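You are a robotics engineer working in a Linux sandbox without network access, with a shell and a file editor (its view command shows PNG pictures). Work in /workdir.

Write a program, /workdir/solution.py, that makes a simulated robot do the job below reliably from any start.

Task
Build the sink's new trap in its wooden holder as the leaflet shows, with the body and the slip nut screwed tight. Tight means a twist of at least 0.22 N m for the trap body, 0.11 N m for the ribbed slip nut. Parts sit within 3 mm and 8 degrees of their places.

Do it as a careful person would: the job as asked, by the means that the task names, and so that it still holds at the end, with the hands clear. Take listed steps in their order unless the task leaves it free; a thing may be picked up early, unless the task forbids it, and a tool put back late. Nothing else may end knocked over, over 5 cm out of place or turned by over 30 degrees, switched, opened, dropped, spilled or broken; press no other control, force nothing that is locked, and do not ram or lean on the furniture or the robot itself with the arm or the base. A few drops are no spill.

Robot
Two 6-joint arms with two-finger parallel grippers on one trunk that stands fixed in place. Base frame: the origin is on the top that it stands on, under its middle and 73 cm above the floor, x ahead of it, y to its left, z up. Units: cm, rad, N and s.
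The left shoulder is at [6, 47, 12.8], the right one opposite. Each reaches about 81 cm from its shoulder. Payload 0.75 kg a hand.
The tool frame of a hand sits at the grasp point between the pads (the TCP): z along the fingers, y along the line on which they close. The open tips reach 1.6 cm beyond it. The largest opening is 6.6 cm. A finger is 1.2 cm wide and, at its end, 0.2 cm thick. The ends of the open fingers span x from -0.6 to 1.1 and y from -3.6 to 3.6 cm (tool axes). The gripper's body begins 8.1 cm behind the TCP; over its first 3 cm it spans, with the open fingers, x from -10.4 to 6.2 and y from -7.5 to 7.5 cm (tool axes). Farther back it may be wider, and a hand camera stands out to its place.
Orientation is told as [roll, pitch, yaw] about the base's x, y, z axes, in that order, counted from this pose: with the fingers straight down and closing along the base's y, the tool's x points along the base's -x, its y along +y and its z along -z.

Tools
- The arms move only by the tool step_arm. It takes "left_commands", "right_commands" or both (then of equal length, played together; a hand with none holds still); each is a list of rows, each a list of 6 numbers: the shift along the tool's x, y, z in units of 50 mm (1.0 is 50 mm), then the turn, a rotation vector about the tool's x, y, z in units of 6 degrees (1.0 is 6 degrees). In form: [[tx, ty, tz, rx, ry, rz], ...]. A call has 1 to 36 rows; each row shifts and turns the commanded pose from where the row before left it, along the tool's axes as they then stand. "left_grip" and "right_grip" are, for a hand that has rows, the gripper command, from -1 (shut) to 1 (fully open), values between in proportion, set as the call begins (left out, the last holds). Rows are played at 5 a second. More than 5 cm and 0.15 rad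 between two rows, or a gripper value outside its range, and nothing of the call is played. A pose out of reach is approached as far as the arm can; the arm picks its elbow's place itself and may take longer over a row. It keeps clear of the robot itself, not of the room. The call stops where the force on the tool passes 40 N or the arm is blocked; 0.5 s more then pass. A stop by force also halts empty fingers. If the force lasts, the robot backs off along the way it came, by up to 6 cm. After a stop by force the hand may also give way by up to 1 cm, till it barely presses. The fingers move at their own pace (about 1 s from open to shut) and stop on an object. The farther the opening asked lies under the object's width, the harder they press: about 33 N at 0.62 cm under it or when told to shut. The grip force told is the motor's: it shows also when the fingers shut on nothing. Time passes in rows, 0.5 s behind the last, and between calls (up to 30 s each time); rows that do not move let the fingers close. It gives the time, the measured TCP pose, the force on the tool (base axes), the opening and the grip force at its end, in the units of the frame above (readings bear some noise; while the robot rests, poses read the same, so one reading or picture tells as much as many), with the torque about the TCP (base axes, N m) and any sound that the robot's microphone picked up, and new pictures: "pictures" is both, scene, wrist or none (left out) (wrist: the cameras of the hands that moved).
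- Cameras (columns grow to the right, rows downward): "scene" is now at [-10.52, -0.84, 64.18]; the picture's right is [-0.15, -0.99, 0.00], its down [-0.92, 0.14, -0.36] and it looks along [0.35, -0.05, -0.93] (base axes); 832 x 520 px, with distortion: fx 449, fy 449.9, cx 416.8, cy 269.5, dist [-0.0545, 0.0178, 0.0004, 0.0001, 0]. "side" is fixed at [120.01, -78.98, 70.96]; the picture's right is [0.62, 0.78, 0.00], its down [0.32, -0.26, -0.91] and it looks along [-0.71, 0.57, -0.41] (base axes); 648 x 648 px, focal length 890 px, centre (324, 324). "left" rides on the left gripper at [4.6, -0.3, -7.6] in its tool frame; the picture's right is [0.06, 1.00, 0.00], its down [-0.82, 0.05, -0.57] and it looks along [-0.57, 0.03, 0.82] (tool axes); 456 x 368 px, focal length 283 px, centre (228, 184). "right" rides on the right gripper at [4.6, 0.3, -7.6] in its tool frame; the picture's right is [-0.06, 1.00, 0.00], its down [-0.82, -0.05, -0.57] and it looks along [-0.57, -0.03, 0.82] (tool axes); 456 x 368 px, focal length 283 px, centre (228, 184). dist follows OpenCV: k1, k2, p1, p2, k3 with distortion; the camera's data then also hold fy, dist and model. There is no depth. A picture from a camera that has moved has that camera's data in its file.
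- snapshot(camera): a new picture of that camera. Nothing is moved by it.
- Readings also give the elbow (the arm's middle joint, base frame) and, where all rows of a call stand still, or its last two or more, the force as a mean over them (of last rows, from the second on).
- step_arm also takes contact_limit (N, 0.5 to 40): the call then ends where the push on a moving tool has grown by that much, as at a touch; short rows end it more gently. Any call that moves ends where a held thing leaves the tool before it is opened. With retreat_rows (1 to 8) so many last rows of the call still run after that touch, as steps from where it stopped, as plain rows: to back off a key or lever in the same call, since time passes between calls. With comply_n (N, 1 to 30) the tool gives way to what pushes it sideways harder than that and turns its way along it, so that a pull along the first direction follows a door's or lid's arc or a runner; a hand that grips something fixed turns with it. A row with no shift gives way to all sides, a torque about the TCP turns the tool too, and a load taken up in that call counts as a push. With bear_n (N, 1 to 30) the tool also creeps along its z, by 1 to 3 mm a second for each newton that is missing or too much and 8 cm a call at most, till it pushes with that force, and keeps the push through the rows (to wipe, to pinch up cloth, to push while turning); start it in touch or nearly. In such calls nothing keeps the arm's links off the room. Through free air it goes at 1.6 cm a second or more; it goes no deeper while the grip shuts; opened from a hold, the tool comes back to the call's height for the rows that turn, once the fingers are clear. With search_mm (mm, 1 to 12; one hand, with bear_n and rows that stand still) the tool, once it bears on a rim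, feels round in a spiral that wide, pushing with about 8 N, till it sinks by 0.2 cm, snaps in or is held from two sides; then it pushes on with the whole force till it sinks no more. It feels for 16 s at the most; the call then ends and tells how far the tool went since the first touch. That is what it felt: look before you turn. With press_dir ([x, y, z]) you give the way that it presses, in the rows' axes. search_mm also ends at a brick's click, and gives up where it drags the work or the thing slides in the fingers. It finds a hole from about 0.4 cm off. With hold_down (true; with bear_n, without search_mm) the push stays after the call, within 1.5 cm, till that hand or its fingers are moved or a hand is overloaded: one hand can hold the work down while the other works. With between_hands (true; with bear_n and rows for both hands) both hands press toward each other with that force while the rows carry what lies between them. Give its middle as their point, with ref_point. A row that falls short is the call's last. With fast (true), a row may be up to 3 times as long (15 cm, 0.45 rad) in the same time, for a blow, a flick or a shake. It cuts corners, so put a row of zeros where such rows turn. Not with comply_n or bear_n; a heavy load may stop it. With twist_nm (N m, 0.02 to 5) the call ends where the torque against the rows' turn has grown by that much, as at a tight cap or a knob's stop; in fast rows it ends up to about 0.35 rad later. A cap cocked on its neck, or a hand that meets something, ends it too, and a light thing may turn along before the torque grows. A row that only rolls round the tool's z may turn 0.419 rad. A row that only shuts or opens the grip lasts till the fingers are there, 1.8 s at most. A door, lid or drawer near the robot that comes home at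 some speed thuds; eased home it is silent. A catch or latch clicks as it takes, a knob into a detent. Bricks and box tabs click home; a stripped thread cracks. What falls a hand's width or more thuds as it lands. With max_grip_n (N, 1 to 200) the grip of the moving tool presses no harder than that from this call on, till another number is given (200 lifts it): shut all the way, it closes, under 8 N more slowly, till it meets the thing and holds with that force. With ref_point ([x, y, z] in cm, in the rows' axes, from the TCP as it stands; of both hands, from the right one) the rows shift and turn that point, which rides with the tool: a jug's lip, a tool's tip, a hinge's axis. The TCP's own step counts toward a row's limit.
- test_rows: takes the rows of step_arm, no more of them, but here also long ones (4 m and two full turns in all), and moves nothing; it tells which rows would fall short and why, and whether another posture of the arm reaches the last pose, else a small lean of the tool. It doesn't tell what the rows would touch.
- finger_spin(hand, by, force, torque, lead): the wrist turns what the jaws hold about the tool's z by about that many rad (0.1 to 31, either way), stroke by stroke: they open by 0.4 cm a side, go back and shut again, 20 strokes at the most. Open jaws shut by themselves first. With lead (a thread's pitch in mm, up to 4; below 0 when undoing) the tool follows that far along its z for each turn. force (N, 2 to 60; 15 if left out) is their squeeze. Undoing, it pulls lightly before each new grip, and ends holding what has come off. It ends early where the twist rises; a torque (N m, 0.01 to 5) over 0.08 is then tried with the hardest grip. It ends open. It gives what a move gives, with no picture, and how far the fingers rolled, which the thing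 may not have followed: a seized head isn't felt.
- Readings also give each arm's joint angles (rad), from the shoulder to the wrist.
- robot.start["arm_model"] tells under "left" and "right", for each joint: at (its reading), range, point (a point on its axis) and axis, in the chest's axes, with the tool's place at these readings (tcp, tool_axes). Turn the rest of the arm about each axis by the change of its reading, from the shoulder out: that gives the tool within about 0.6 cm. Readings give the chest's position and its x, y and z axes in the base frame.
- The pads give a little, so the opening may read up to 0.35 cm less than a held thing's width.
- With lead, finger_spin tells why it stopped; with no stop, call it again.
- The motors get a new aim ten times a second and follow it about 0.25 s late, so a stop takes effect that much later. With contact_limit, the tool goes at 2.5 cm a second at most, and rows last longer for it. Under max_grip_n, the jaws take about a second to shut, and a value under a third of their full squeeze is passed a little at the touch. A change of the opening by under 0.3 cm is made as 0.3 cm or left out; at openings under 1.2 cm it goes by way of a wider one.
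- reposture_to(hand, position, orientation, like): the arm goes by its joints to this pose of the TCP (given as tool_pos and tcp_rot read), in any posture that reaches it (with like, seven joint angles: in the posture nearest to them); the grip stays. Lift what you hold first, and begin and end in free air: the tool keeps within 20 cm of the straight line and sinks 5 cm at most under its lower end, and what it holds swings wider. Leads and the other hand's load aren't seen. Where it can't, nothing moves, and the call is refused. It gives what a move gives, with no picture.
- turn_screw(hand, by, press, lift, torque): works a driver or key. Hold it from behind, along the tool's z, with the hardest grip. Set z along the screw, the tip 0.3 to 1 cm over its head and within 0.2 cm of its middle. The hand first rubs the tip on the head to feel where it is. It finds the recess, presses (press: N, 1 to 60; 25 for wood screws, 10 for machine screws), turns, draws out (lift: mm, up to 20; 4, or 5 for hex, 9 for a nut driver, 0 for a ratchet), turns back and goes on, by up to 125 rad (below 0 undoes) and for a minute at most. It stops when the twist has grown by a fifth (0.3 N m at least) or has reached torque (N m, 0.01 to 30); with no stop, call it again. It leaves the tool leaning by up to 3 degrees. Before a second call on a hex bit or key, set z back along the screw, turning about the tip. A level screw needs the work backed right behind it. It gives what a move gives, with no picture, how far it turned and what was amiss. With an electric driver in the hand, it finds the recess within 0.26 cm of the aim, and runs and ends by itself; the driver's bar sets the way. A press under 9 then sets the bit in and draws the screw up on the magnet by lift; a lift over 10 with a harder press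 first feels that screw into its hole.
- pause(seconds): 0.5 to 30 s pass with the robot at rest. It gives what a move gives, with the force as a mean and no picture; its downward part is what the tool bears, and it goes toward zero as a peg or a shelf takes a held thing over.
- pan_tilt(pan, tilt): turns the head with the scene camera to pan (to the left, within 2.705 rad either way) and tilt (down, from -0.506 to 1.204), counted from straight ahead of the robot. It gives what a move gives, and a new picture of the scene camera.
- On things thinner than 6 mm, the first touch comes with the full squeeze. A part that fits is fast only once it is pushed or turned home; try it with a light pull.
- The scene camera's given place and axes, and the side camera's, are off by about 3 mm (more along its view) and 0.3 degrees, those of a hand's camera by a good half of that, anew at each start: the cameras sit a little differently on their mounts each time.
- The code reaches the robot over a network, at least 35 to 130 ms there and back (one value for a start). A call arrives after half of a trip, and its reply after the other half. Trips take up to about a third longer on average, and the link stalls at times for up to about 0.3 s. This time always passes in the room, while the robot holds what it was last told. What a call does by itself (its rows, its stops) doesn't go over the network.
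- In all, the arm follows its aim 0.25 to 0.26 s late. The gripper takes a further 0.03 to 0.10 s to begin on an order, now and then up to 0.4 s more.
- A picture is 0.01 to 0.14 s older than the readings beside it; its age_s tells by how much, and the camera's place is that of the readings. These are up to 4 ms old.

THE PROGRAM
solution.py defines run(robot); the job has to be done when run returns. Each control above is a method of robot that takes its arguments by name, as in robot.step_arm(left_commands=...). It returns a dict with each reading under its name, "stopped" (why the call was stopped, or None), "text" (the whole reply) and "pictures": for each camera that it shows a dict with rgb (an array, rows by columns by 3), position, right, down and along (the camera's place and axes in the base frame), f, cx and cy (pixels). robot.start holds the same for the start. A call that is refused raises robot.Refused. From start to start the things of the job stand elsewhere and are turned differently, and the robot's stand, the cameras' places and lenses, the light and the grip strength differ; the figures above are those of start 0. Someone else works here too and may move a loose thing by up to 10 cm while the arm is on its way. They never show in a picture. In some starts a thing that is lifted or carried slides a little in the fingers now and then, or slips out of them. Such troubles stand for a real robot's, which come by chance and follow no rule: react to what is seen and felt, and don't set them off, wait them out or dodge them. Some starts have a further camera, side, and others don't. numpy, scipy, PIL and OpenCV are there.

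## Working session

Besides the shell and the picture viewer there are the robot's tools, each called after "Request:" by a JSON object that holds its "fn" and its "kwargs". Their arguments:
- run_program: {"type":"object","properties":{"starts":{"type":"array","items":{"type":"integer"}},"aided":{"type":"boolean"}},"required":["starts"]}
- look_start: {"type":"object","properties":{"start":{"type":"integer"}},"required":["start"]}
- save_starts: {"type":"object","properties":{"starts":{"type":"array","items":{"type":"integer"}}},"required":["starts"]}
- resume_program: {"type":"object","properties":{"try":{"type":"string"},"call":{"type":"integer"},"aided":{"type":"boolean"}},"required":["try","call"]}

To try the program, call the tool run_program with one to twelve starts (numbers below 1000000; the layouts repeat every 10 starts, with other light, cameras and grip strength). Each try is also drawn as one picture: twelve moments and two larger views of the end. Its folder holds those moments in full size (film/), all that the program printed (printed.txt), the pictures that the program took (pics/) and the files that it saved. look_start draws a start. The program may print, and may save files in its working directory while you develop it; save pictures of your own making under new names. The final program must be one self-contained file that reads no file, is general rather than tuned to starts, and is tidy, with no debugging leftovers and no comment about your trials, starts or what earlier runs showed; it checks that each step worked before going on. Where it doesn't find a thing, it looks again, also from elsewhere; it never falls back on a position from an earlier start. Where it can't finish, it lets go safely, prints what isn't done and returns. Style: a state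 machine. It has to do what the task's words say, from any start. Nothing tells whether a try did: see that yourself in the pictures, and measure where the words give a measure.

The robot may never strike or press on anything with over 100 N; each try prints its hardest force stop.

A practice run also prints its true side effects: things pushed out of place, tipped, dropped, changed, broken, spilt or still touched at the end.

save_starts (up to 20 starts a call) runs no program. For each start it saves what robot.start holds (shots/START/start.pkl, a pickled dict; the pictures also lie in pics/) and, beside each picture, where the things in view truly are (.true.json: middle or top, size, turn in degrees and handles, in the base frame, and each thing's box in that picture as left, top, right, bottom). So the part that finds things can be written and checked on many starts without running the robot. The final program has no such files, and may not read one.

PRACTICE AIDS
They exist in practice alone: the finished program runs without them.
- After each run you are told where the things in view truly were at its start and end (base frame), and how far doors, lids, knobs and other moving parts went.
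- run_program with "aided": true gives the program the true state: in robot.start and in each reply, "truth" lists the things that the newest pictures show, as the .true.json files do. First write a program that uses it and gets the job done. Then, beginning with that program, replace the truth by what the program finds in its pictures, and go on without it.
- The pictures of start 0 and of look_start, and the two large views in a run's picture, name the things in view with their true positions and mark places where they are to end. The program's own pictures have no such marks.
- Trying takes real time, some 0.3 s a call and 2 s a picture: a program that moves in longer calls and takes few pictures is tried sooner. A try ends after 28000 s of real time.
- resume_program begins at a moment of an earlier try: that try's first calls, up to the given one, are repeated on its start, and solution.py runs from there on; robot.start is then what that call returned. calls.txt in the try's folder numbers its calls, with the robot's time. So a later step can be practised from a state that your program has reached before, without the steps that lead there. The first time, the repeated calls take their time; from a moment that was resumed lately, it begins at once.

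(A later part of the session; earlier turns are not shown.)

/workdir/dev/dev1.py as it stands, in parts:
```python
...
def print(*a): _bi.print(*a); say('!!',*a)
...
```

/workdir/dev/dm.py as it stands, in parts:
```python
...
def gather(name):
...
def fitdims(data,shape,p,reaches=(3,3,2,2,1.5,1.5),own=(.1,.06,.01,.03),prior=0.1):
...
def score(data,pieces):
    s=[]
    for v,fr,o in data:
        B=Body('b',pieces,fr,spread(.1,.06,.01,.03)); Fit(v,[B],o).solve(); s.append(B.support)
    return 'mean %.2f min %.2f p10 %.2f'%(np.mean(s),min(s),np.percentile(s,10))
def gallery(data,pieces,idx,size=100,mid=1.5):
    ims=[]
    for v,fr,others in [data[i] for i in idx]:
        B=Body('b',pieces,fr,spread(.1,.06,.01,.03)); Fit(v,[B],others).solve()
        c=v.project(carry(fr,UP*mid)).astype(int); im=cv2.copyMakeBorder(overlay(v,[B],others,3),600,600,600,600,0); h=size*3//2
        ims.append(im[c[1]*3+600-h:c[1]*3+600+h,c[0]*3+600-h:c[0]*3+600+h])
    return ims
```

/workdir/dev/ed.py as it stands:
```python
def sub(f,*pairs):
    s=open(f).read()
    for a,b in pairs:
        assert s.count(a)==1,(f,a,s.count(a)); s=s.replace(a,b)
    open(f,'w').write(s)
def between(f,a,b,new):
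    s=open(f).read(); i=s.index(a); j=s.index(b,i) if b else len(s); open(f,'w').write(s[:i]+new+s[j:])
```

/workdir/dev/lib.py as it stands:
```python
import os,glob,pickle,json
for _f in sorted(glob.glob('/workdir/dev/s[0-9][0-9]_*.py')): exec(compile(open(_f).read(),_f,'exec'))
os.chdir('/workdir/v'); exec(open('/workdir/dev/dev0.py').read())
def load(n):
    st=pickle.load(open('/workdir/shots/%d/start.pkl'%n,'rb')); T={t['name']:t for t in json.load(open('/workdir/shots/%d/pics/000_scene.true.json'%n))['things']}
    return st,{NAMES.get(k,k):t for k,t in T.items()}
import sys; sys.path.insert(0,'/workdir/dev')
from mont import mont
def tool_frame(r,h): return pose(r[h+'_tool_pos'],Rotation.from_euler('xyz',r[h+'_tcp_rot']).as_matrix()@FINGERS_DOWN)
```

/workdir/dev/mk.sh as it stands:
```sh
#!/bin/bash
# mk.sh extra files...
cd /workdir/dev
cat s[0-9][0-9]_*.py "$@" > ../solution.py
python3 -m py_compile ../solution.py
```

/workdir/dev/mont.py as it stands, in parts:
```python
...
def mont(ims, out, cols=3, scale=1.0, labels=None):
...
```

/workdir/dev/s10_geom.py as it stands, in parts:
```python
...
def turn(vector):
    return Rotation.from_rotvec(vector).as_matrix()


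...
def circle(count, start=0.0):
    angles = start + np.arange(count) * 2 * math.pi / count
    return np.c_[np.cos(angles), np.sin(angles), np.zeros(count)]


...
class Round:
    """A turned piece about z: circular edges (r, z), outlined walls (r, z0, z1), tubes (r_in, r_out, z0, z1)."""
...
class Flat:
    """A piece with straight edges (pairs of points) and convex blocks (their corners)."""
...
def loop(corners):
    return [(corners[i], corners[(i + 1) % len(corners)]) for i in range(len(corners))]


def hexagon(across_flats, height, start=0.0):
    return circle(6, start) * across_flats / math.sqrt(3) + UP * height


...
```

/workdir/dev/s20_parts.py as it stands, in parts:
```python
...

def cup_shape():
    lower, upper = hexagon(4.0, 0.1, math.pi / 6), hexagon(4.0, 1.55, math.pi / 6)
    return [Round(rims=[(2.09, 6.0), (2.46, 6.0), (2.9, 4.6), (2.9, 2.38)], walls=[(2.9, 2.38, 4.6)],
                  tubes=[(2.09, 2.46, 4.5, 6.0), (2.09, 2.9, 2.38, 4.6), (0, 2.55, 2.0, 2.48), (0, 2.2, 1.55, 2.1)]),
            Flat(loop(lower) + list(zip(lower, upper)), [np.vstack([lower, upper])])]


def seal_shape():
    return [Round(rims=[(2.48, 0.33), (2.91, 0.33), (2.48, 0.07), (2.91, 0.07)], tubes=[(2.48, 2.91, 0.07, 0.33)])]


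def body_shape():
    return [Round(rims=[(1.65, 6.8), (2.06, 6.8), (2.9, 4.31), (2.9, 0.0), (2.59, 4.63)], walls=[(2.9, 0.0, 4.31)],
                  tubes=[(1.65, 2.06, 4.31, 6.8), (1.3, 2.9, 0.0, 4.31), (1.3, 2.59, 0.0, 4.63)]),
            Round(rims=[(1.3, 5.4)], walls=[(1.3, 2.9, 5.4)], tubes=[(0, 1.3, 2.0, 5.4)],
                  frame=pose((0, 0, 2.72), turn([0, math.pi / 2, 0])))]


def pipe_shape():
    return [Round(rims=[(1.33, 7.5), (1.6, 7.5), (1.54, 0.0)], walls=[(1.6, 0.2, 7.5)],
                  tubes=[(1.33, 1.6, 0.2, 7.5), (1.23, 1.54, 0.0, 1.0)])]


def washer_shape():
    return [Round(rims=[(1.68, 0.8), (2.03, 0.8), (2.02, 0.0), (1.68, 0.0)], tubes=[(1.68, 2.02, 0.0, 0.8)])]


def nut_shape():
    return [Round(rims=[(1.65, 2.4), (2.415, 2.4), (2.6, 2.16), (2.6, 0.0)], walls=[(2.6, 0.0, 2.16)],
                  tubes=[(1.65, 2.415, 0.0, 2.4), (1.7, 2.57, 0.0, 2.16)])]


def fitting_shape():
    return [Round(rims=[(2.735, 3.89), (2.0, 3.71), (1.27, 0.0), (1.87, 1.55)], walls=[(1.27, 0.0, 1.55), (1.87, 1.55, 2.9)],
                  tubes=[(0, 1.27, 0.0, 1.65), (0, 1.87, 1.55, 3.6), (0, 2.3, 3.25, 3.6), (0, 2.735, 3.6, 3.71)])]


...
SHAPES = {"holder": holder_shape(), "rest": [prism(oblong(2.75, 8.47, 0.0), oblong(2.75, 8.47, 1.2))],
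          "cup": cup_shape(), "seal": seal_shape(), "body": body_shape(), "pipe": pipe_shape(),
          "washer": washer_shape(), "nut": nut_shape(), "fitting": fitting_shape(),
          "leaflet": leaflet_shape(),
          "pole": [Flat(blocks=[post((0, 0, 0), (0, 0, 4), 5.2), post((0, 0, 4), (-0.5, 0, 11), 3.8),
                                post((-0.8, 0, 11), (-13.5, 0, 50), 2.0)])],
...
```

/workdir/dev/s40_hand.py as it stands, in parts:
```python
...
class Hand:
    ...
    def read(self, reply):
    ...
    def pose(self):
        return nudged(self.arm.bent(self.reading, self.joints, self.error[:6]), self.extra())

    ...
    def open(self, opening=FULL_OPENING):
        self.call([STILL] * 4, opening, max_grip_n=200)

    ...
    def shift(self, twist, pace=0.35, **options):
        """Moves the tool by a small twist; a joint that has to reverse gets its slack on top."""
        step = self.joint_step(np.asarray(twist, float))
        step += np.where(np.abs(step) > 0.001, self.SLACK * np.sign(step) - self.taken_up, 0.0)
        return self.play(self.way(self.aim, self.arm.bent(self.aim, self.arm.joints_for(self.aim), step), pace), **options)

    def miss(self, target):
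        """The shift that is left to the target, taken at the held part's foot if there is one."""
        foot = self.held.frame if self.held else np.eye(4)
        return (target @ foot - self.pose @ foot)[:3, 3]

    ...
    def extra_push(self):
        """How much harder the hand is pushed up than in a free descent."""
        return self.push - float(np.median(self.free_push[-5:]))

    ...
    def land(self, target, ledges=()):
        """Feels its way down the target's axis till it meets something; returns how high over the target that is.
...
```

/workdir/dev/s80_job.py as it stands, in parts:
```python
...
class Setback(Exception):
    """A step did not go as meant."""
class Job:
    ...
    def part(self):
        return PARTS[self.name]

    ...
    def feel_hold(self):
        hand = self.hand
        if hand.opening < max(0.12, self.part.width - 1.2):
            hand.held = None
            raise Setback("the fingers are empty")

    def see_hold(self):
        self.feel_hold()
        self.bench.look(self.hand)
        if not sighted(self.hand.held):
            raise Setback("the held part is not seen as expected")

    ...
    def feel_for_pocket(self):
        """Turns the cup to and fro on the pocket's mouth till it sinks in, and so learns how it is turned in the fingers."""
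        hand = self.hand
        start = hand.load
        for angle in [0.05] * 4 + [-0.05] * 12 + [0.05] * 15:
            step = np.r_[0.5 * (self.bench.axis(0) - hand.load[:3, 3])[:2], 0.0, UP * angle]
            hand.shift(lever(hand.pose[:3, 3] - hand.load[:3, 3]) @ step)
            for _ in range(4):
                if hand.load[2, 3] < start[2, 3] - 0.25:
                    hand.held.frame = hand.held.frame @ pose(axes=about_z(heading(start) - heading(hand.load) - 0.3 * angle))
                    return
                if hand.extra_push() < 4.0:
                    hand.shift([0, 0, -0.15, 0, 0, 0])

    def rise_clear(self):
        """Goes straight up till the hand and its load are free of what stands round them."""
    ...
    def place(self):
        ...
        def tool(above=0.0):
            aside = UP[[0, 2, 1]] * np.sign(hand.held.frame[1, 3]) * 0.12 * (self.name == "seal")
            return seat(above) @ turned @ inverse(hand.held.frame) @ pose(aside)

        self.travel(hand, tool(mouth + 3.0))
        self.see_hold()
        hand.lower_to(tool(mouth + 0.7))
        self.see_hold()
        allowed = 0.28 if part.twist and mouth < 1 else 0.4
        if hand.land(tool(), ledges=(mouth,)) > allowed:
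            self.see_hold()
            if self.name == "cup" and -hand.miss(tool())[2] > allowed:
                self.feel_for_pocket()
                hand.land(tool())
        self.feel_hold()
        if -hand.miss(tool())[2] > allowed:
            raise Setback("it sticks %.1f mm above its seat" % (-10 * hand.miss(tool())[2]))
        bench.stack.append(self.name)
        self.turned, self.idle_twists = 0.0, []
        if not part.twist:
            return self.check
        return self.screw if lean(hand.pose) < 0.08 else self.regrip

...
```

View /workdir/v/m.jpg

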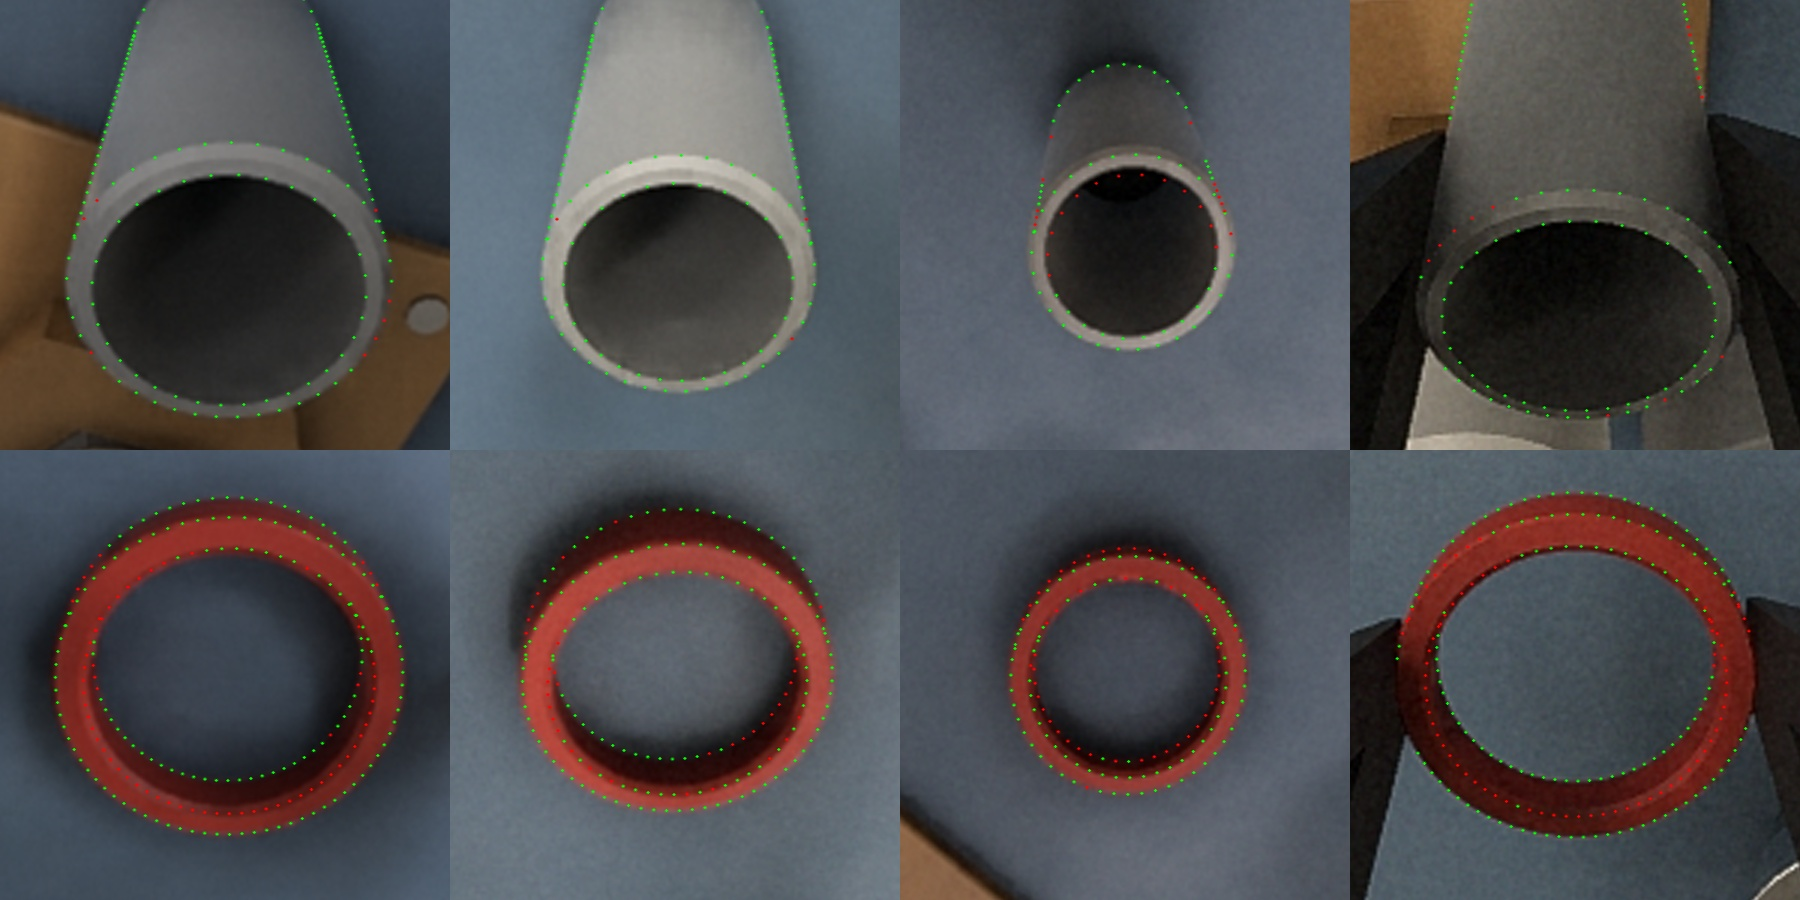

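```bash
cd /workdir/dev; cat > dm2.py <<'E'
exec(open('/workdir/dev/dm.py').read())
ims=[]
d=gather('washer')
m=fitdims(d,lambda ri,ro,rb,rib,zb:[Round(rims=[(ri,.8),(ro,.8),(rb,0),(rib,zb)],tubes=[(rib,min(ro,rb),zb,.72),(ri,min(ro,rb),0,.8)])],dict(ri=1.75,ro=2.03,rb=2.03,rib=1.66,zb=.08)); print('washer',score(d,m))
ims+=gallery(d,m,range(2,len(d),7),130,.4)[:4]
d=gather('seal'); print('seal',len(d),score(d,SHAPES['seal']))
m=fitdims(d,lambda ri,ro,a:[Round(rims=[(ri,.2+a),(ro,.2+a),(ri,.2-a),(ro,.2-a)],tubes=[(ri,ro,.2-a,.2+a)])],dict(ri=2.48,ro=2.91,a=.13)); print(score(d,m))
ims+=gallery(d,m,range(2,len(d),7),130,.4)[:4]
d=gather('body'); print('body',len(d),score(d,SHAPES['body']))
m=fitdims(d,lambda ri,ro,R,z,r2,z2,z0,rs,ls,zs:[Round(rims=[(ri,6.8),(ro,6.8),(R,z),(R,z0),(r2,z2)],walls=[(R,z0,z)],tubes=[(ri,ro,z,6.8),(1.3,R,z0,z),(1.3,r2,z0,z2)]),
   Round(rims=[(rs,ls)],walls=[(rs,2.9,ls)],tubes=[(0,rs,2.0,ls)],frame=pose((0,0,zs),turn([0,math.pi/2,0])))],dict(ri=1.65,ro=2.06,R=2.9,z=4.31,r2=2.59,z2=4.63,z0=0.0,rs=1.3,ls=5.4,zs=2.72),prior=.03); print(score(d,m))
ims+=gallery(d,m,range(2,len(d),7),130,4.5)[:4]
d=gather('nut'); print('nut',len(d),score(d,SHAPES['nut']))
m=fitdims(d,lambda ri,ro,R,z,rb:[Round(rims=[(ri,2.4),(ro,2.4),(R,z),(rb,0)],walls=[(R,0,z)],tubes=[(ri,ro,0,2.4),(ri+.05,R-.03,0,z)])],dict(ri=1.65,ro=2.415,R=2.6,z=2.16,rb=2.6),prior=.03); print(score(d,m))
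d=gather('cup'); print('cup',len(d),score(d,SHAPES['cup']))
m=fitdims(d,lambda ri,ro,R,z,zb:[Round(rims=[(ri,6),(ro,6),(R,z),(R,zb)],walls=[(R,zb,z)],tubes=[(ri,ro,4.5,6),(ri,R,zb,z),(0,2.55,2,2.48),(0,2.2,1.55,2.1)]),SHAPES['cup'][1]],dict(ri=2.09,ro=2.46,R=2.9,z=4.6,zb=2.38),prior=.03); print(score(d,m))
d=gather('fitting'); print('fitting',len(d),score(d,SHAPES['fitting']))
mont(ims,'/workdir/v/m.jpg',4)
E
python3 dm2.py
```

```text
36 views support 0.72 min 0.51 ri=1.737(0.002) ro=2.024(0.002) rb=2.035(0.003) rib=1.650(0.003) zb=0.087(0.007)
washer mean 0.73 min 0.56 p10 0.62
seal 40 mean 0.79 min 0.68 p10 0.70
40 views support 0.81 min 0.69 ri=2.489(0.002) ro=2.913(0.003) a=0.112(0.002)
mean 0.80 min 0.70 p10 0.76
body 40 mean 0.77 min 0.67 p10 0.74
40 views support 0.80 min 0.73 ri=1.622(0.002) ro=2.054(0.002) R=2.902(0.003) z=4.303(0.005) r2=2.595(0.003) z2=4.601(0.006) z0=0.030(0.020) rs=1.289(0.004) ls=5.420(0.008) zs=2.737(0.017)
mean 0.80 min 0.75 p10 0.78
nut 36 mean 0.85 min 0.69 p10 0.81
36 views support 0.88 min 0.80 ri=1.656(0.002) ro=2.397(0.002) R=2.598(0.003) z=2.198(0.002) rb=2.597(0.003)
mean 0.88 min 0.80 p10 0.84
cup 40 mean 0.87 min 0.76 p10 0.81
40 views support 0.93 min 0.87 ri=2.108(0.002) ro=2.452(0.002) R=2.900(0.003) z=4.598(0.006) zb=2.401(0.013)
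mean 0.93 min 0.87 p10 0.90
fitting 28 mean 0.83 min 0.72 p10 0.75
```

View /workdir/v/m.jpg

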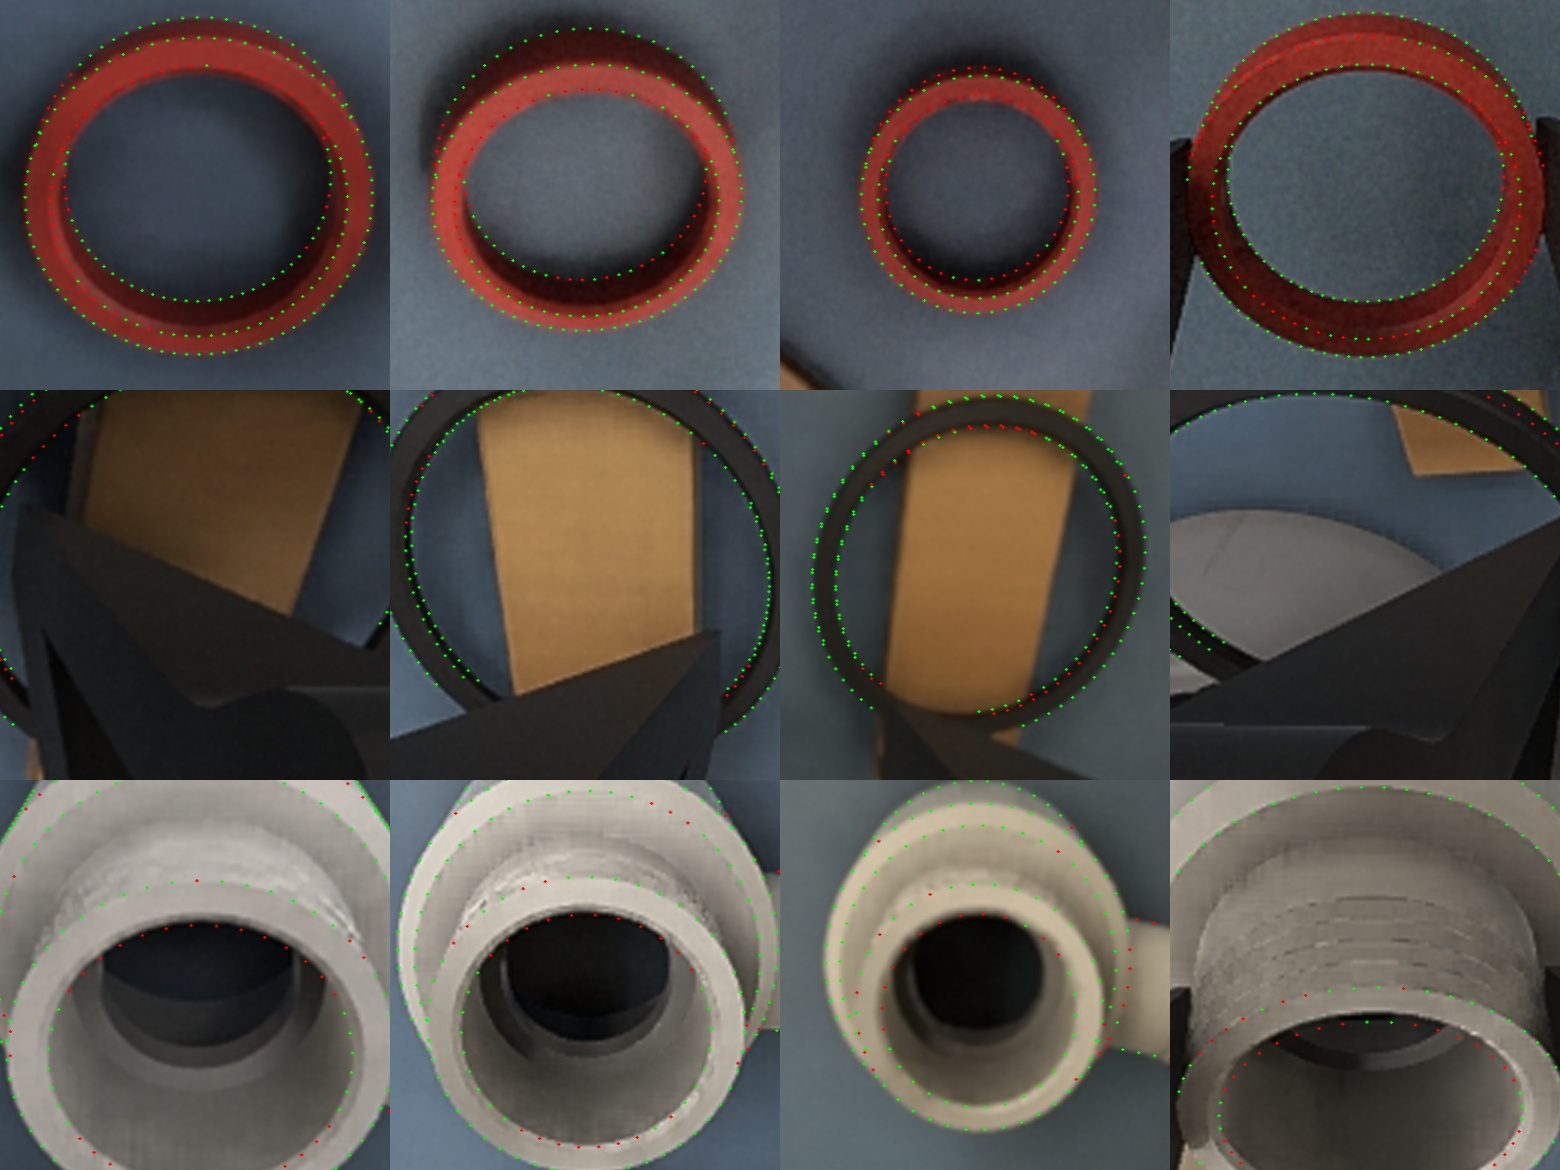

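```bash
cd /workdir/dev; cat > dm3.py <<'E'
exec(open('/workdir/dev/dm.py').read())
d=gather('washer')
for rims in ([(1.65,.72),(2.03,.8),(2.03,0),(1.65,.08)],[(1.74,.8),(1.65,.72),(2.03,.8),(2.03,0),(1.65,.08)],[(1.74,.8),(2.03,.8),(2.03,0),(1.65,.08)]):
    print(rims,score(d,[Round(rims=rims,tubes=[(1.65,2.03,.08,.72),(1.74,2.03,0,.8)])]))
d=gather('body')
for rims in ([(1.64,6.72)],[(1.72,6.8)],[(1.64,6.72),(1.72,6.8)],[(1.62,6.8)]):
    print(rims,score(d,[Round(rims=rims+[(2.055,6.8),(2.9,4.3),(2.9,0),(2.6,4.6)],walls=[(2.9,0,4.3)],tubes=[(1.72,2.055,4.3,6.8),(1.64,2.055,4.3,6.72),(1.3,2.9,0,4.3),(1.3,2.6,0,4.6)]),SHAPES['body'][1]]))
m=fitdims(d,lambda ri,z:[Round(rims=[(ri,z),(2.055,6.8),(2.9,4.3),(2.9,0),(2.6,4.6)],walls=[(2.9,0,4.3)],tubes=[(1.75,2.055,4.3,6.8),(ri,2.055,4.3,z),(1.3,2.9,0,4.3),(1.3,2.6,0,4.6)]),SHAPES['body'][1]],dict(ri=1.64,z=6.72)); print(score(d,m))
E
python3 dm3.py
```

```text
[(1.65, 0.72), (2.03, 0.8), (2.03, 0), (1.65, 0.08)] mean 0.76 min 0.52 p10 0.65
[(1.74, 0.8), (1.65, 0.72), (2.03, 0.8), (2.03, 0), (1.65, 0.08)] mean 0.71 min 0.55 p10 0.61
[(1.74, 0.8), (2.03, 0.8), (2.03, 0), (1.65, 0.08)] mean 0.72 min 0.55 p10 0.61
[(1.64, 6.72)] mean 0.87 min 0.80 p10 0.84
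[(1.72, 6.8)] mean 0.82 min 0.75 p10 0.77
[(1.64, 6.72), (1.72, 6.8)] mean 0.81 min 0.73 p10 0.75
[(1.62, 6.8)] mean 0.80 min 0.73 p10 0.77
40 views support 0.88 min 0.80 ri=1.643(0.001) z=6.694(0.003)
mean 0.88 min 0.80 p10 0.84
```

```bash
cd /workdir/dev && cat > /tmp/e.py <<'E'
exec(open('ed.py').read())
between('s20_parts.py','def cup_shape','def fitting_shape','''def cup_shape():
    lower, upper = hexagon(4.0, 0.1, math.pi / 6), hexagon(4.0, 1.55, math.pi / 6)
    return [Round(rims=[(2.105, 6.0), (2.45, 6.0), (2.9, 4.6), (2.9, 2.4)], walls=[(2.9, 2.4, 4.6)],
                  tubes=[(2.105, 2.45, 4.5, 6.0), (2.105, 2.9, 2.4, 4.6), (0, 2.55, 2.0, 2.5), (0, 2.2, 1.55, 2.1)]),
            Flat(loop(lower) + list(zip(lower, upper)), [np.vstack([lower, upper])])]


def seal_shape():
    return [Round(rims=[(2.49, 0.31), (2.91, 0.31), (2.49, 0.09), (2.91, 0.09)], tubes=[(2.49, 2.91, 0.09, 0.31)])]


def body_shape():
    return [Round(rims=[(1.645, 6.7), (2.055, 6.8), (2.9, 4.3), (2.9, 0.0), (2.6, 4.6)], walls=[(2.9, 0.0, 4.3)],
                  tubes=[(1.75, 2.055, 6.0, 6.8), (1.645, 2.055, 4.3, 6.7), (1.3, 2.9, 0.0, 4.3), (1.3, 2.6, 0.0, 4.6)]),
            Round(rims=[(1.29, 5.41)], walls=[(1.29, 2.9, 5.41)], tubes=[(0, 1.29, 2.0, 5.41)],
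                  frame=pose((0, 0, 2.72), turn([0, math.pi / 2, 0])))]


def pipe_shape():
    return [Round(rims=[(1.335, 7.5), (1.5, 7.5), (1.6, 0.1)], walls=[(1.6, 0.1, 7.4)],
                  tubes=[(1.335, 1.5, 0.0, 7.5), (1.335, 1.6, 0.1, 7.4)])]


def washer_shape():
    return [Round(rims=[(1.65, 0.72), (2.03, 0.8), (2.03, 0.0), (1.65, 0.08)],
                  tubes=[(1.65, 2.03, 0.08, 0.72), (1.74, 2.03, 0.0, 0.8)])]


def nut_shape():
    return [Round(rims=[(1.655, 2.4), (2.4, 2.4), (2.6, 2.2), (2.6, 0.0)], walls=[(2.6, 0.0, 2.2)],
                  tubes=[(1.655, 2.4, 0.0, 2.4), (1.7, 2.57, 0.0, 2.2)])]


''')
between('s80_job.py','''        allowed = 0.28 if''','''        bench.stack.append(self.name)''','''        allowed = 0.28 if part.twist and mouth < 1 else 0.4
        for aside in np.vstack([np.zeros((2, 3)), circle(6)[[0, 3, 1, 4, 2, 5]] * 0.12]):
            if hand.land(pose(aside) @ tool(), ledges=(mouth,)) > allowed:
                self.see_hold()
            if self.name == "cup" and -hand.miss(tool())[2] > allowed and self.feel_for_pocket():
                continue
            if -hand.miss(tool())[2] <= allowed:
                break
            hand.shift([0, 0, 0.7, 0, 0, 0])
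        else:
            raise Setback("it sticks %.1f mm above its seat" % (-10 * hand.miss(tool())[2]))
        self.feel_hold()
''')
sub('s80_job.py',("""- 0.3 * angle))
                    return
                if hand.extra_push() < 4.0:
                    hand.shift([0, 0, -0.15, 0, 0, 0])
""","""- 0.3 * angle))
                    return
                if hand.extra_push() < 4.0:
                    hand.shift([0, 0, -0.15, 0, 0, 0])
        raise Setback("the cup does not find the pocket")
"""),
("""            if self.name == "cup" and -hand.miss(tool())[2] > allowed and self.feel_for_pocket():
                continue
            if -hand.miss(tool())[2] <= allowed:
                break
            hand.shift([0, 0, 0.7, 0, 0, 0])
""","""            above = -hand.miss(tool())[2]
            if above <= allowed:
                break
            if self.name == "cup" and above > mouth - 0.5:
                self.feel_for_pocket()
            else:
                hand.shift([0, 0, 0.7, 0, 0, 0])
"""))
E
python3 /tmp/e.py; ./mk.sh dev0.py dev1.py; cd ../runs;  grep -h "look.*\[" 041_start10[0789]/log.txt | sed 's/\] .*at/ at/' | awk '{print $2,$4,$5,$7,$8,$9,$10}' | paste - - - - | cut -c1-200
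```

```text
9 [cup 0.83/266 [0.29 0.01 5.92] ax	10 [cup 0.83/266 [0.29 0.02 5.91] ax	11 [cup 0.82/266 [0.29 0.02 5.91] ax	16 [seal 0.73/220 [ 0.31 -2.71 1.47]
17 [seal 0.72/218 [ 0.31 -2.72 1.51]	18 [seal 0.71/221 [ 0.31 -2.73 1.54]	23 [body 0.74/243 [-0.05 0.01 6.67] ax	24 [body 0.74/209 [-0.28 -0.01 7.03] ax
25 [body 0.74/208 [-0.31 -0.02 7.03] ax	33 [pipe 0.64/150 [1.1 0.01 6.4 ]	34 [pipe 0.72/150 [1.1 0.01 6.39] ax	35 [pipe 0.71/150 [1.11 0.01 6.39] ax
40 [washer 0.50/268 [ 0.14 -0. 1.61]	41 [washer 0.63/269 [ 0.13 -0.02 1.63]	42 [washer 0.65/269 [ 0.11 -0.02 1.66]	50 [nut 0.84/330 [0.64 0.01 2.3 ]
51 [nut 0.82/325 [0.6 0.02 2.32] ax	52 [nut 0.83/326 [0.6 0.02 2.32] ax	62 [fitting 0.76/226 [ 1.11 -0.03 3.87]	63 [fitting 0.74/226 [ 1.11 -0.02 3.87]
64 [fitting 0.73/226 [ 1.11 -0.02 3.86]	9 [cup 0.82/268 [ 0.24 -0.01 6.05]	10 [cup 0.82/266 [ 0.22 -0. 6.05]	11 [cup 0.82/266 [ 0.22 -0. 6.05]
16 [seal 0.74/242 [0.32 2.67 1.49] ax	17 [seal 0.66/242 [0.31 2.68 1.5 ]	18 [seal 0.71/242 [0.31 2.68 1.53] ax	23 [body 0.75/291 [ 0.01 -0.02 6.72]
24 [body 0.75/291 [ 0.01 -0.02 6.73]	25 [body 0.75/291 [ 0.01 -0.02 6.73]	33 [pipe 0.72/165 [ 0.23 -0. 6.3	34 [pipe 0.66/165 [0.25 0.01 6.3 ]
35 [pipe 0.65/164 [0.26 0.01 6.3 ]	40 [washer 0.56/282 [ 0.24 -0.01 1.55]	41 [washer 0.59/283 [ 0.24 -0.02 1.57]	42 [washer 0.66/287 [ 0.2 -0.02 1.61]
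51 [nut 0.85/330 [ 0.42 -0.01 2.34]	52 [nut 0.84/329 [ 0.42 -0.01 2.34]	53 [nut 0.85/332 [ 0.42 -0.01 2.34]	54 [nut 0.57/330 [ 0.42 -0.01 2.35]
55 [nut 0.86/329 [ 0.42 -0.01 2.34]	56 [nut 0.88/330 [ 0.42 -0.01 2.34]	57 [nut 0.90/331 [ 0.43 -0.01 2.34]	58 [nut 0.85/330 [ 0.43 -0.01 2.34]
59 [nut 0.87/331 [ 0.42 -0.01 2.34]	73 [fitting 0.84/235 [1.37 0.02 4.01] ax	74 [fitting 0.88/235 [1.39 0.02 4. ]	75 [fitting 0.86/235 [1.38 0.02 4. ]
9 [cup 0.79/263 [0.23 0.01 5.96] ax	10 [cup 0.81/263 [0.24 0.01 5.96] ax	11 [cup 0.79/262 [0.24 0.01 5.96] ax	19 [seal 0.70/229 [0.32 2.69 1.4 ]
20 [seal 0.69/228 [0.32 2.69 1.42] ax	21 [seal 0.65/228 [0.31 2.7 1.45] ax	26 [body 0.75/285 [ 0.94 -0. 6.74]	27 [body 0.74/287 [0.95 0. 6.75] ax
28 [body 0.76/288 [0.96 0. 6.74] ax	38 [pipe 0.68/158 [0.21 0.01 6.45] ax	39 [pipe 0.61/155 [ 0.18 -0.01 6.45]	40 [pipe 0.62/158 [ 0.2 -0.02 6.45]
45 [washer 0.69/271 [0.28 0.01 1.64] ax	46 [washer 0.59/270 [0.26 0.01 1.66] ax	47 [washer 0.59/270 [0.26 0.01 1.67] ax	52 [nut 0.76/381 [-0.01 -0.01 2.1 ]
53 [nut 0.71/380 [-0.01 -0.01 2.09] ax	54 [nut 0.72/380 [-0.01 -0.02 2.08] ax	63 [fitting 0.77/171 [0.19 0. 4.1 ]	64 [fitting 0.88/172 [0.17 0.01 4.15] ax
65 [fitting 0.84/172 [0.17 0.01 4.15] ax	9 [cup 0.82/267 [ 0.32 -0.03 5.92]	10 [cup 0.79/265 [ 0.31 -0.03 5.92]	11 [cup 0.80/266 [ 0.3 -0.03 5.91]
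16 [seal 0.72/225 [ 0.34 -2.71 1.36]	17 [seal 0.70/225 [ 0.32 -2.72 1.4	18 [seal 0.73/224 [ 0.31 -2.73 1.43]	23 [body 0.77/254 [-0.15 -0.01 6.67] ax
24 [body 0.80/256 [-0.14 -0. 6.67] ax	25 [body 0.77/255 [-0.14 -0. 6.67] ax	42 [pipe 0.57/149 [ 1.07 -0.01 6.27]	43 [pipe 0.50/150 [ 1.07 -0.02 6.28]
44 [pipe 0.55/150 [1.09 0.04 6.27] ax	49 [washer 0.56/263 [0.42 0.01 1.68] ax	50 [washer 0.52/267 [0.41 0.03 1.67] ax	51 [washer 0.55/267 [0.4 0.03 1.68] ax
56 [nut 0.89/322 [0.27 0. 2.18] ax	57 [nut 0.87/322 [0.27 0. 2.18] ax	58 [nut 0.87/322 [0.27 0. 2.18] ax	70 [fitting 0.86/177 [ 0.19 -0.04 3.96]
71 [fitting 0.83/178 [ 0.21 -0.04 3.95]	72 [fitting 0.82/177 [ 0.22 -0.04 3.94]		
```

Request:
{"fn": "run_program", "kwargs": {"starts": [2,111,112,114,120,123], "aided": true}}

```text
start 2: the program ran to its end; ended at 733 s after 446 calls; force stops 0; side effects: none; picture: runs/042_start2/film.png
truly, at the start (base frame, cm): trap cup middle [21.5, 21.4, 3.0], turned -66.0 degrees; black seal middle [20.1, 33.6, 1.4], turned -100.0 degrees; inlet pipe middle [23.1, -7.6, 3.8], turned -167.0 degrees; red washer middle [2.8, 22.1, 0.4], turned 19.0 degrees; steel waste fitting middle [15.6, -29.1, 2.0], turned -6.0 degrees; trap body middle [4.4, 30.7, 3.4], turned -10.0 degrees; ribbed slip nut middle [4.5, -22.9, 1.2], turned 102.0 degrees; seal rest middle [20.1, 33.6, 0.6], turned -100.0 degrees; trap leaflet middle [40.7, 12.9, 13.3], turned -86.0 degrees
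truly, at the end (base frame, cm): trap cup middle [11.0, 10.0, 3.6], turned -93.0 degrees; black seal middle [11.0, 10.0, 5.4], turned -166.0 degrees; inlet pipe middle [11.0, 10.0, 13.9], turned -179.0 degrees; red washer middle [11.0, 10.0, 12.8], turned -57.0 degrees; steel waste fitting middle [11.0, 10.0, 18.0], turned 100.0 degrees; trap body middle [9.8, 10.3, 9.0], turned 165.0 degrees; ribbed slip nut middle [11.0, 10.0, 12.4], turned 93.0 degrees; seal rest middle [20.1, 33.6, 0.6], turned -100.0 degrees; trap leaflet middle [40.7, 12.9, 13.3], turned -86.0 degrees
setback while at pick (body): it is not where it was seen
body: twist 0.51 N m
nut: twist 0.45 N m

start 111: the program ran to its end; ended at 637 s after 411 calls; force stops 0; side effects: none; picture: runs/042_start111/film.png
truly, at the start (base frame, cm): trap cup middle [4.5, 11.6, 3.0], turned -155.0 degrees; black seal middle [16.1, 28.0, 1.4], turned -59.0 degrees; inlet pipe middle [15.2, 14.5, 3.8], turned -157.0 degrees; red washer middle [10.1, -10.2, 0.4], turned 46.0 degrees; steel waste fitting middle [7.0, -18.3, 2.0], turned -90.0 degrees; trap body middle [27.1, 45.0, 3.4], turned 58.0 degrees; ribbed slip nut middle [19.2, -14.9, 1.2], turned 44.0 degrees; trap leaflet middle [37.6, 14.2, 13.3], turned -91.0 degrees; seal rest middle [16.1, 28.0, 0.6], turned -59.0 degrees
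truly, at the end (base frame, cm): trap cup middle [16.0, 5.0, 3.6], turned -153.0 degrees; black seal middle [16.0, 5.0, 5.4], turned -1.0 degrees; inlet pipe middle [16.0, 5.0, 13.9], turned -162.0 degrees; red washer middle [16.0, 5.0, 12.8], turned 40.0 degrees; steel waste fitting middle [16.0, 5.0, 18.0], turned -93.0 degrees; trap body middle [14.7, 5.3, 9.0], turned 168.0 degrees; ribbed slip nut middle [16.0, 5.0, 12.4], turned 32.0 degrees; seal rest middle [16.1, 28.0, 0.6], turned -59.0 degrees; trap leaflet middle [37.6, 14.2, 13.3], turned -91.0 degrees
body: twist 0.37 N m
nut: twist 0.34 N m

start 112: the program ran to its end; ended at 664 s after 411 calls; force stops 0; side effects: none; picture: runs/042_start112/film.png
truly, at the start (base frame, cm): trap cup middle [21.5, 21.4, 3.0], turned -66.0 degrees; black seal middle [20.1, 33.6, 1.4], turned -100.0 degrees; inlet pipe middle [23.1, -7.6, 3.8], turned -167.0 degrees; red washer middle [2.8, 22.1, 0.4], turned 19.0 degrees; steel waste fitting middle [15.6, -29.1, 2.0], turned -6.0 degrees; trap body middle [4.4, 30.7, 3.4], turned -10.0 degrees; ribbed slip nut middle [4.5, -22.9, 1.2], turned 102.0 degrees; trap leaflet middle [40.7, 12.9, 13.3], turned -86.0 degrees; seal rest middle [20.1, 33.6, 0.6], turned -100.0 degrees
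truly, at the end (base frame, cm): trap cup middle [11.0, 10.0, 3.6], turned -93.0 degrees; black seal middle [11.0, 10.0, 5.4], turned -164.0 degrees; inlet pipe middle [11.0, 10.0, 13.9], turned 179.0 degrees; red washer middle [11.0, 10.0, 12.8], turned -56.0 degrees; steel waste fitting middle [11.0, 10.0, 18.0], turned 102.0 degrees; trap body middle [9.8, 10.3, 9.0], turned 167.0 degrees; ribbed slip nut middle [11.0, 10.0, 12.4], turned 116.0 degrees; seal rest middle [20.1, 33.6, 0.6], turned -100.0 degrees; trap leaflet middle [40.7, 12.9, 13.3], turned -86.0 degrees
body: twist 0.34 N m
nut: twist 0.34 N m

start 114: the program ran to its end; ended at 654 s after 436 calls; force stops 0; side effects: none; picture: runs/042_start114/film.png
truly, at the start (base frame, cm): trap cup middle [8.4, 10.6, 3.0], turned -116.0 degrees; black seal middle [10.4, 25.3, 1.4], turned -89.0 degrees; inlet pipe middle [0.0, -10.3, 3.8], turned -172.0 degrees; red washer middle [22.6, -21.1, 0.4], turned 119.0 degrees; steel waste fitting middle [13.4, -16.0, 2.0], turned -144.0 degrees; trap body middle [-3.3, 12.9, 3.4], turned -121.0 degrees; ribbed slip nut middle [2.0, -31.0, 1.2], turned 101.0 degrees; trap leaflet middle [39.4, -2.7, 13.3], turned -89.0 degrees; seal rest middle [10.4, 25.3, 0.6], turned -89.0 degrees
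truly, at the end (base frame, cm): trap cup middle [11.0, 0.0, 3.6], turned -93.0 degrees; black seal middle [11.0, 0.0, 5.4], turned 177.0 degrees; inlet pipe middle [11.0, 0.0, 13.9], turned -122.0 degrees; red washer middle [11.0, 0.0, 12.8], turned 107.0 degrees; steel waste fitting middle [11.1, 0.0, 18.0], turned -122.0 degrees; trap body middle [10.6, 1.2, 9.0], turned 110.0 degrees; ribbed slip nut middle [11.0, 0.0, 12.4], turned 68.0 degrees; seal rest middle [10.4, 25.3, 0.6], turned -89.0 degrees; trap leaflet middle [39.4, -2.7, 13.3], turned -89.0 degrees
setback while at pick (cup): it is not where it was seen
body: twist 0.36 N m
nut: twist 0.34 N m

start 120: the program ran to its end; ended at 114 s after 70 calls; force stops 0; side effects: none; picture: runs/042_start120/film.png
truly, at the start (base frame, cm): trap cup middle [21.3, -7.7, 3.0], turned -168.0 degrees; black seal middle [-4.6, -18.8, 1.4], turned 80.0 degrees; inlet pipe middle [6.2, -20.0, 3.8], turned -115.0 degrees; red washer middle [19.6, 4.9, 0.4], turned -85.0 degrees; steel waste fitting middle [16.3, 13.8, 2.0], turned -174.0 degrees; trap body middle [20.0, -24.9, 3.4], turned -121.0 degrees; ribbed slip nut middle [22.0, 22.8, 1.2], turned 107.0 degrees
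truly, at the end (base frame, cm): trap cup middle [9.0, -10.0, 3.6], turned -151.0 degrees; black seal middle [-4.6, -18.8, 1.4], turned 80.0 degrees; inlet pipe middle [6.2, -20.0, 3.8], turned -115.0 degrees; red washer middle [19.6, 4.9, 0.4], turned -85.0 degrees; steel waste fitting middle [16.3, 13.8, 2.0], turned -174.0 degrees; trap body middle [20.0, -24.9, 3.4], turned -121.0 degrees; ribbed slip nut middle [22.0, 22.8, 1.2], turned 107.0 degrees; seal rest middle [-4.6, -18.8, 0.6], turned 80.0 degrees
setback while at pick (seal): it is not where it was seen
setback while at choose (seal): no hand can get at it
setback while at choose (seal): no hand can get at it
setback while at choose (seal): no hand can get at it
setback while at choose (seal): no hand can get at it

start 123: the program ran to its end; ended at 191 s after 79 calls; force stops 0; side effects: none; picture: runs/042_start123/film.png
truly, at the start (base frame, cm): trap cup middle [10.3, 32.3, 3.0], turned 32.0 degrees; black seal middle [14.7, 21.6, 1.4], turned -74.0 degrees; inlet pipe middle [28.4, -3.9, 3.8], turned -33.0 degrees; red washer middle [3.7, -23.0, 0.4], turned -175.0 degrees; steel waste fitting middle [7.1, 8.3, 2.0], turned -96.0 degrees; trap body middle [30.1, 12.2, 3.4], turned 54.0 degrees; ribbed slip nut middle [19.4, -28.3, 1.2], turned 127.0 degrees; trap leaflet middle [49.5, 8.7, 13.3], turned -89.0 degrees; seal rest middle [14.7, 21.6, 0.6], turned -74.0 degrees
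truly, at the end (base frame, cm): trap cup middle [14.7, 30.8, 2.9], turned 71.0 degrees; black seal middle [14.7, 21.6, 1.4], turned -74.0 degrees; inlet pipe middle [28.4, -3.9, 3.8], turned -33.0 degrees; red washer middle [3.7, -23.0, 0.4], turned -175.0 degrees; steel waste fitting middle [7.1, 8.3, 2.0], turned -96.0 degrees; trap body middle [30.1, 12.2, 3.4], turned 54.0 degrees; ribbed slip nut middle [19.4, -28.3, 1.2], turned 127.0 degrees; seal rest middle [14.7, 21.6, 0.6], turned -74.0 degrees; trap leaflet middle [49.5, 8.7, 13.3], turned -89.0 degrees
setback while at pick (cup): the fingers are empty
setback while at pick (cup): it is not where it was seen
setback while at find (cup): it is not found
setback while at pick (cup): it is not where it was seen
setback while at find (cup): it is not found
```

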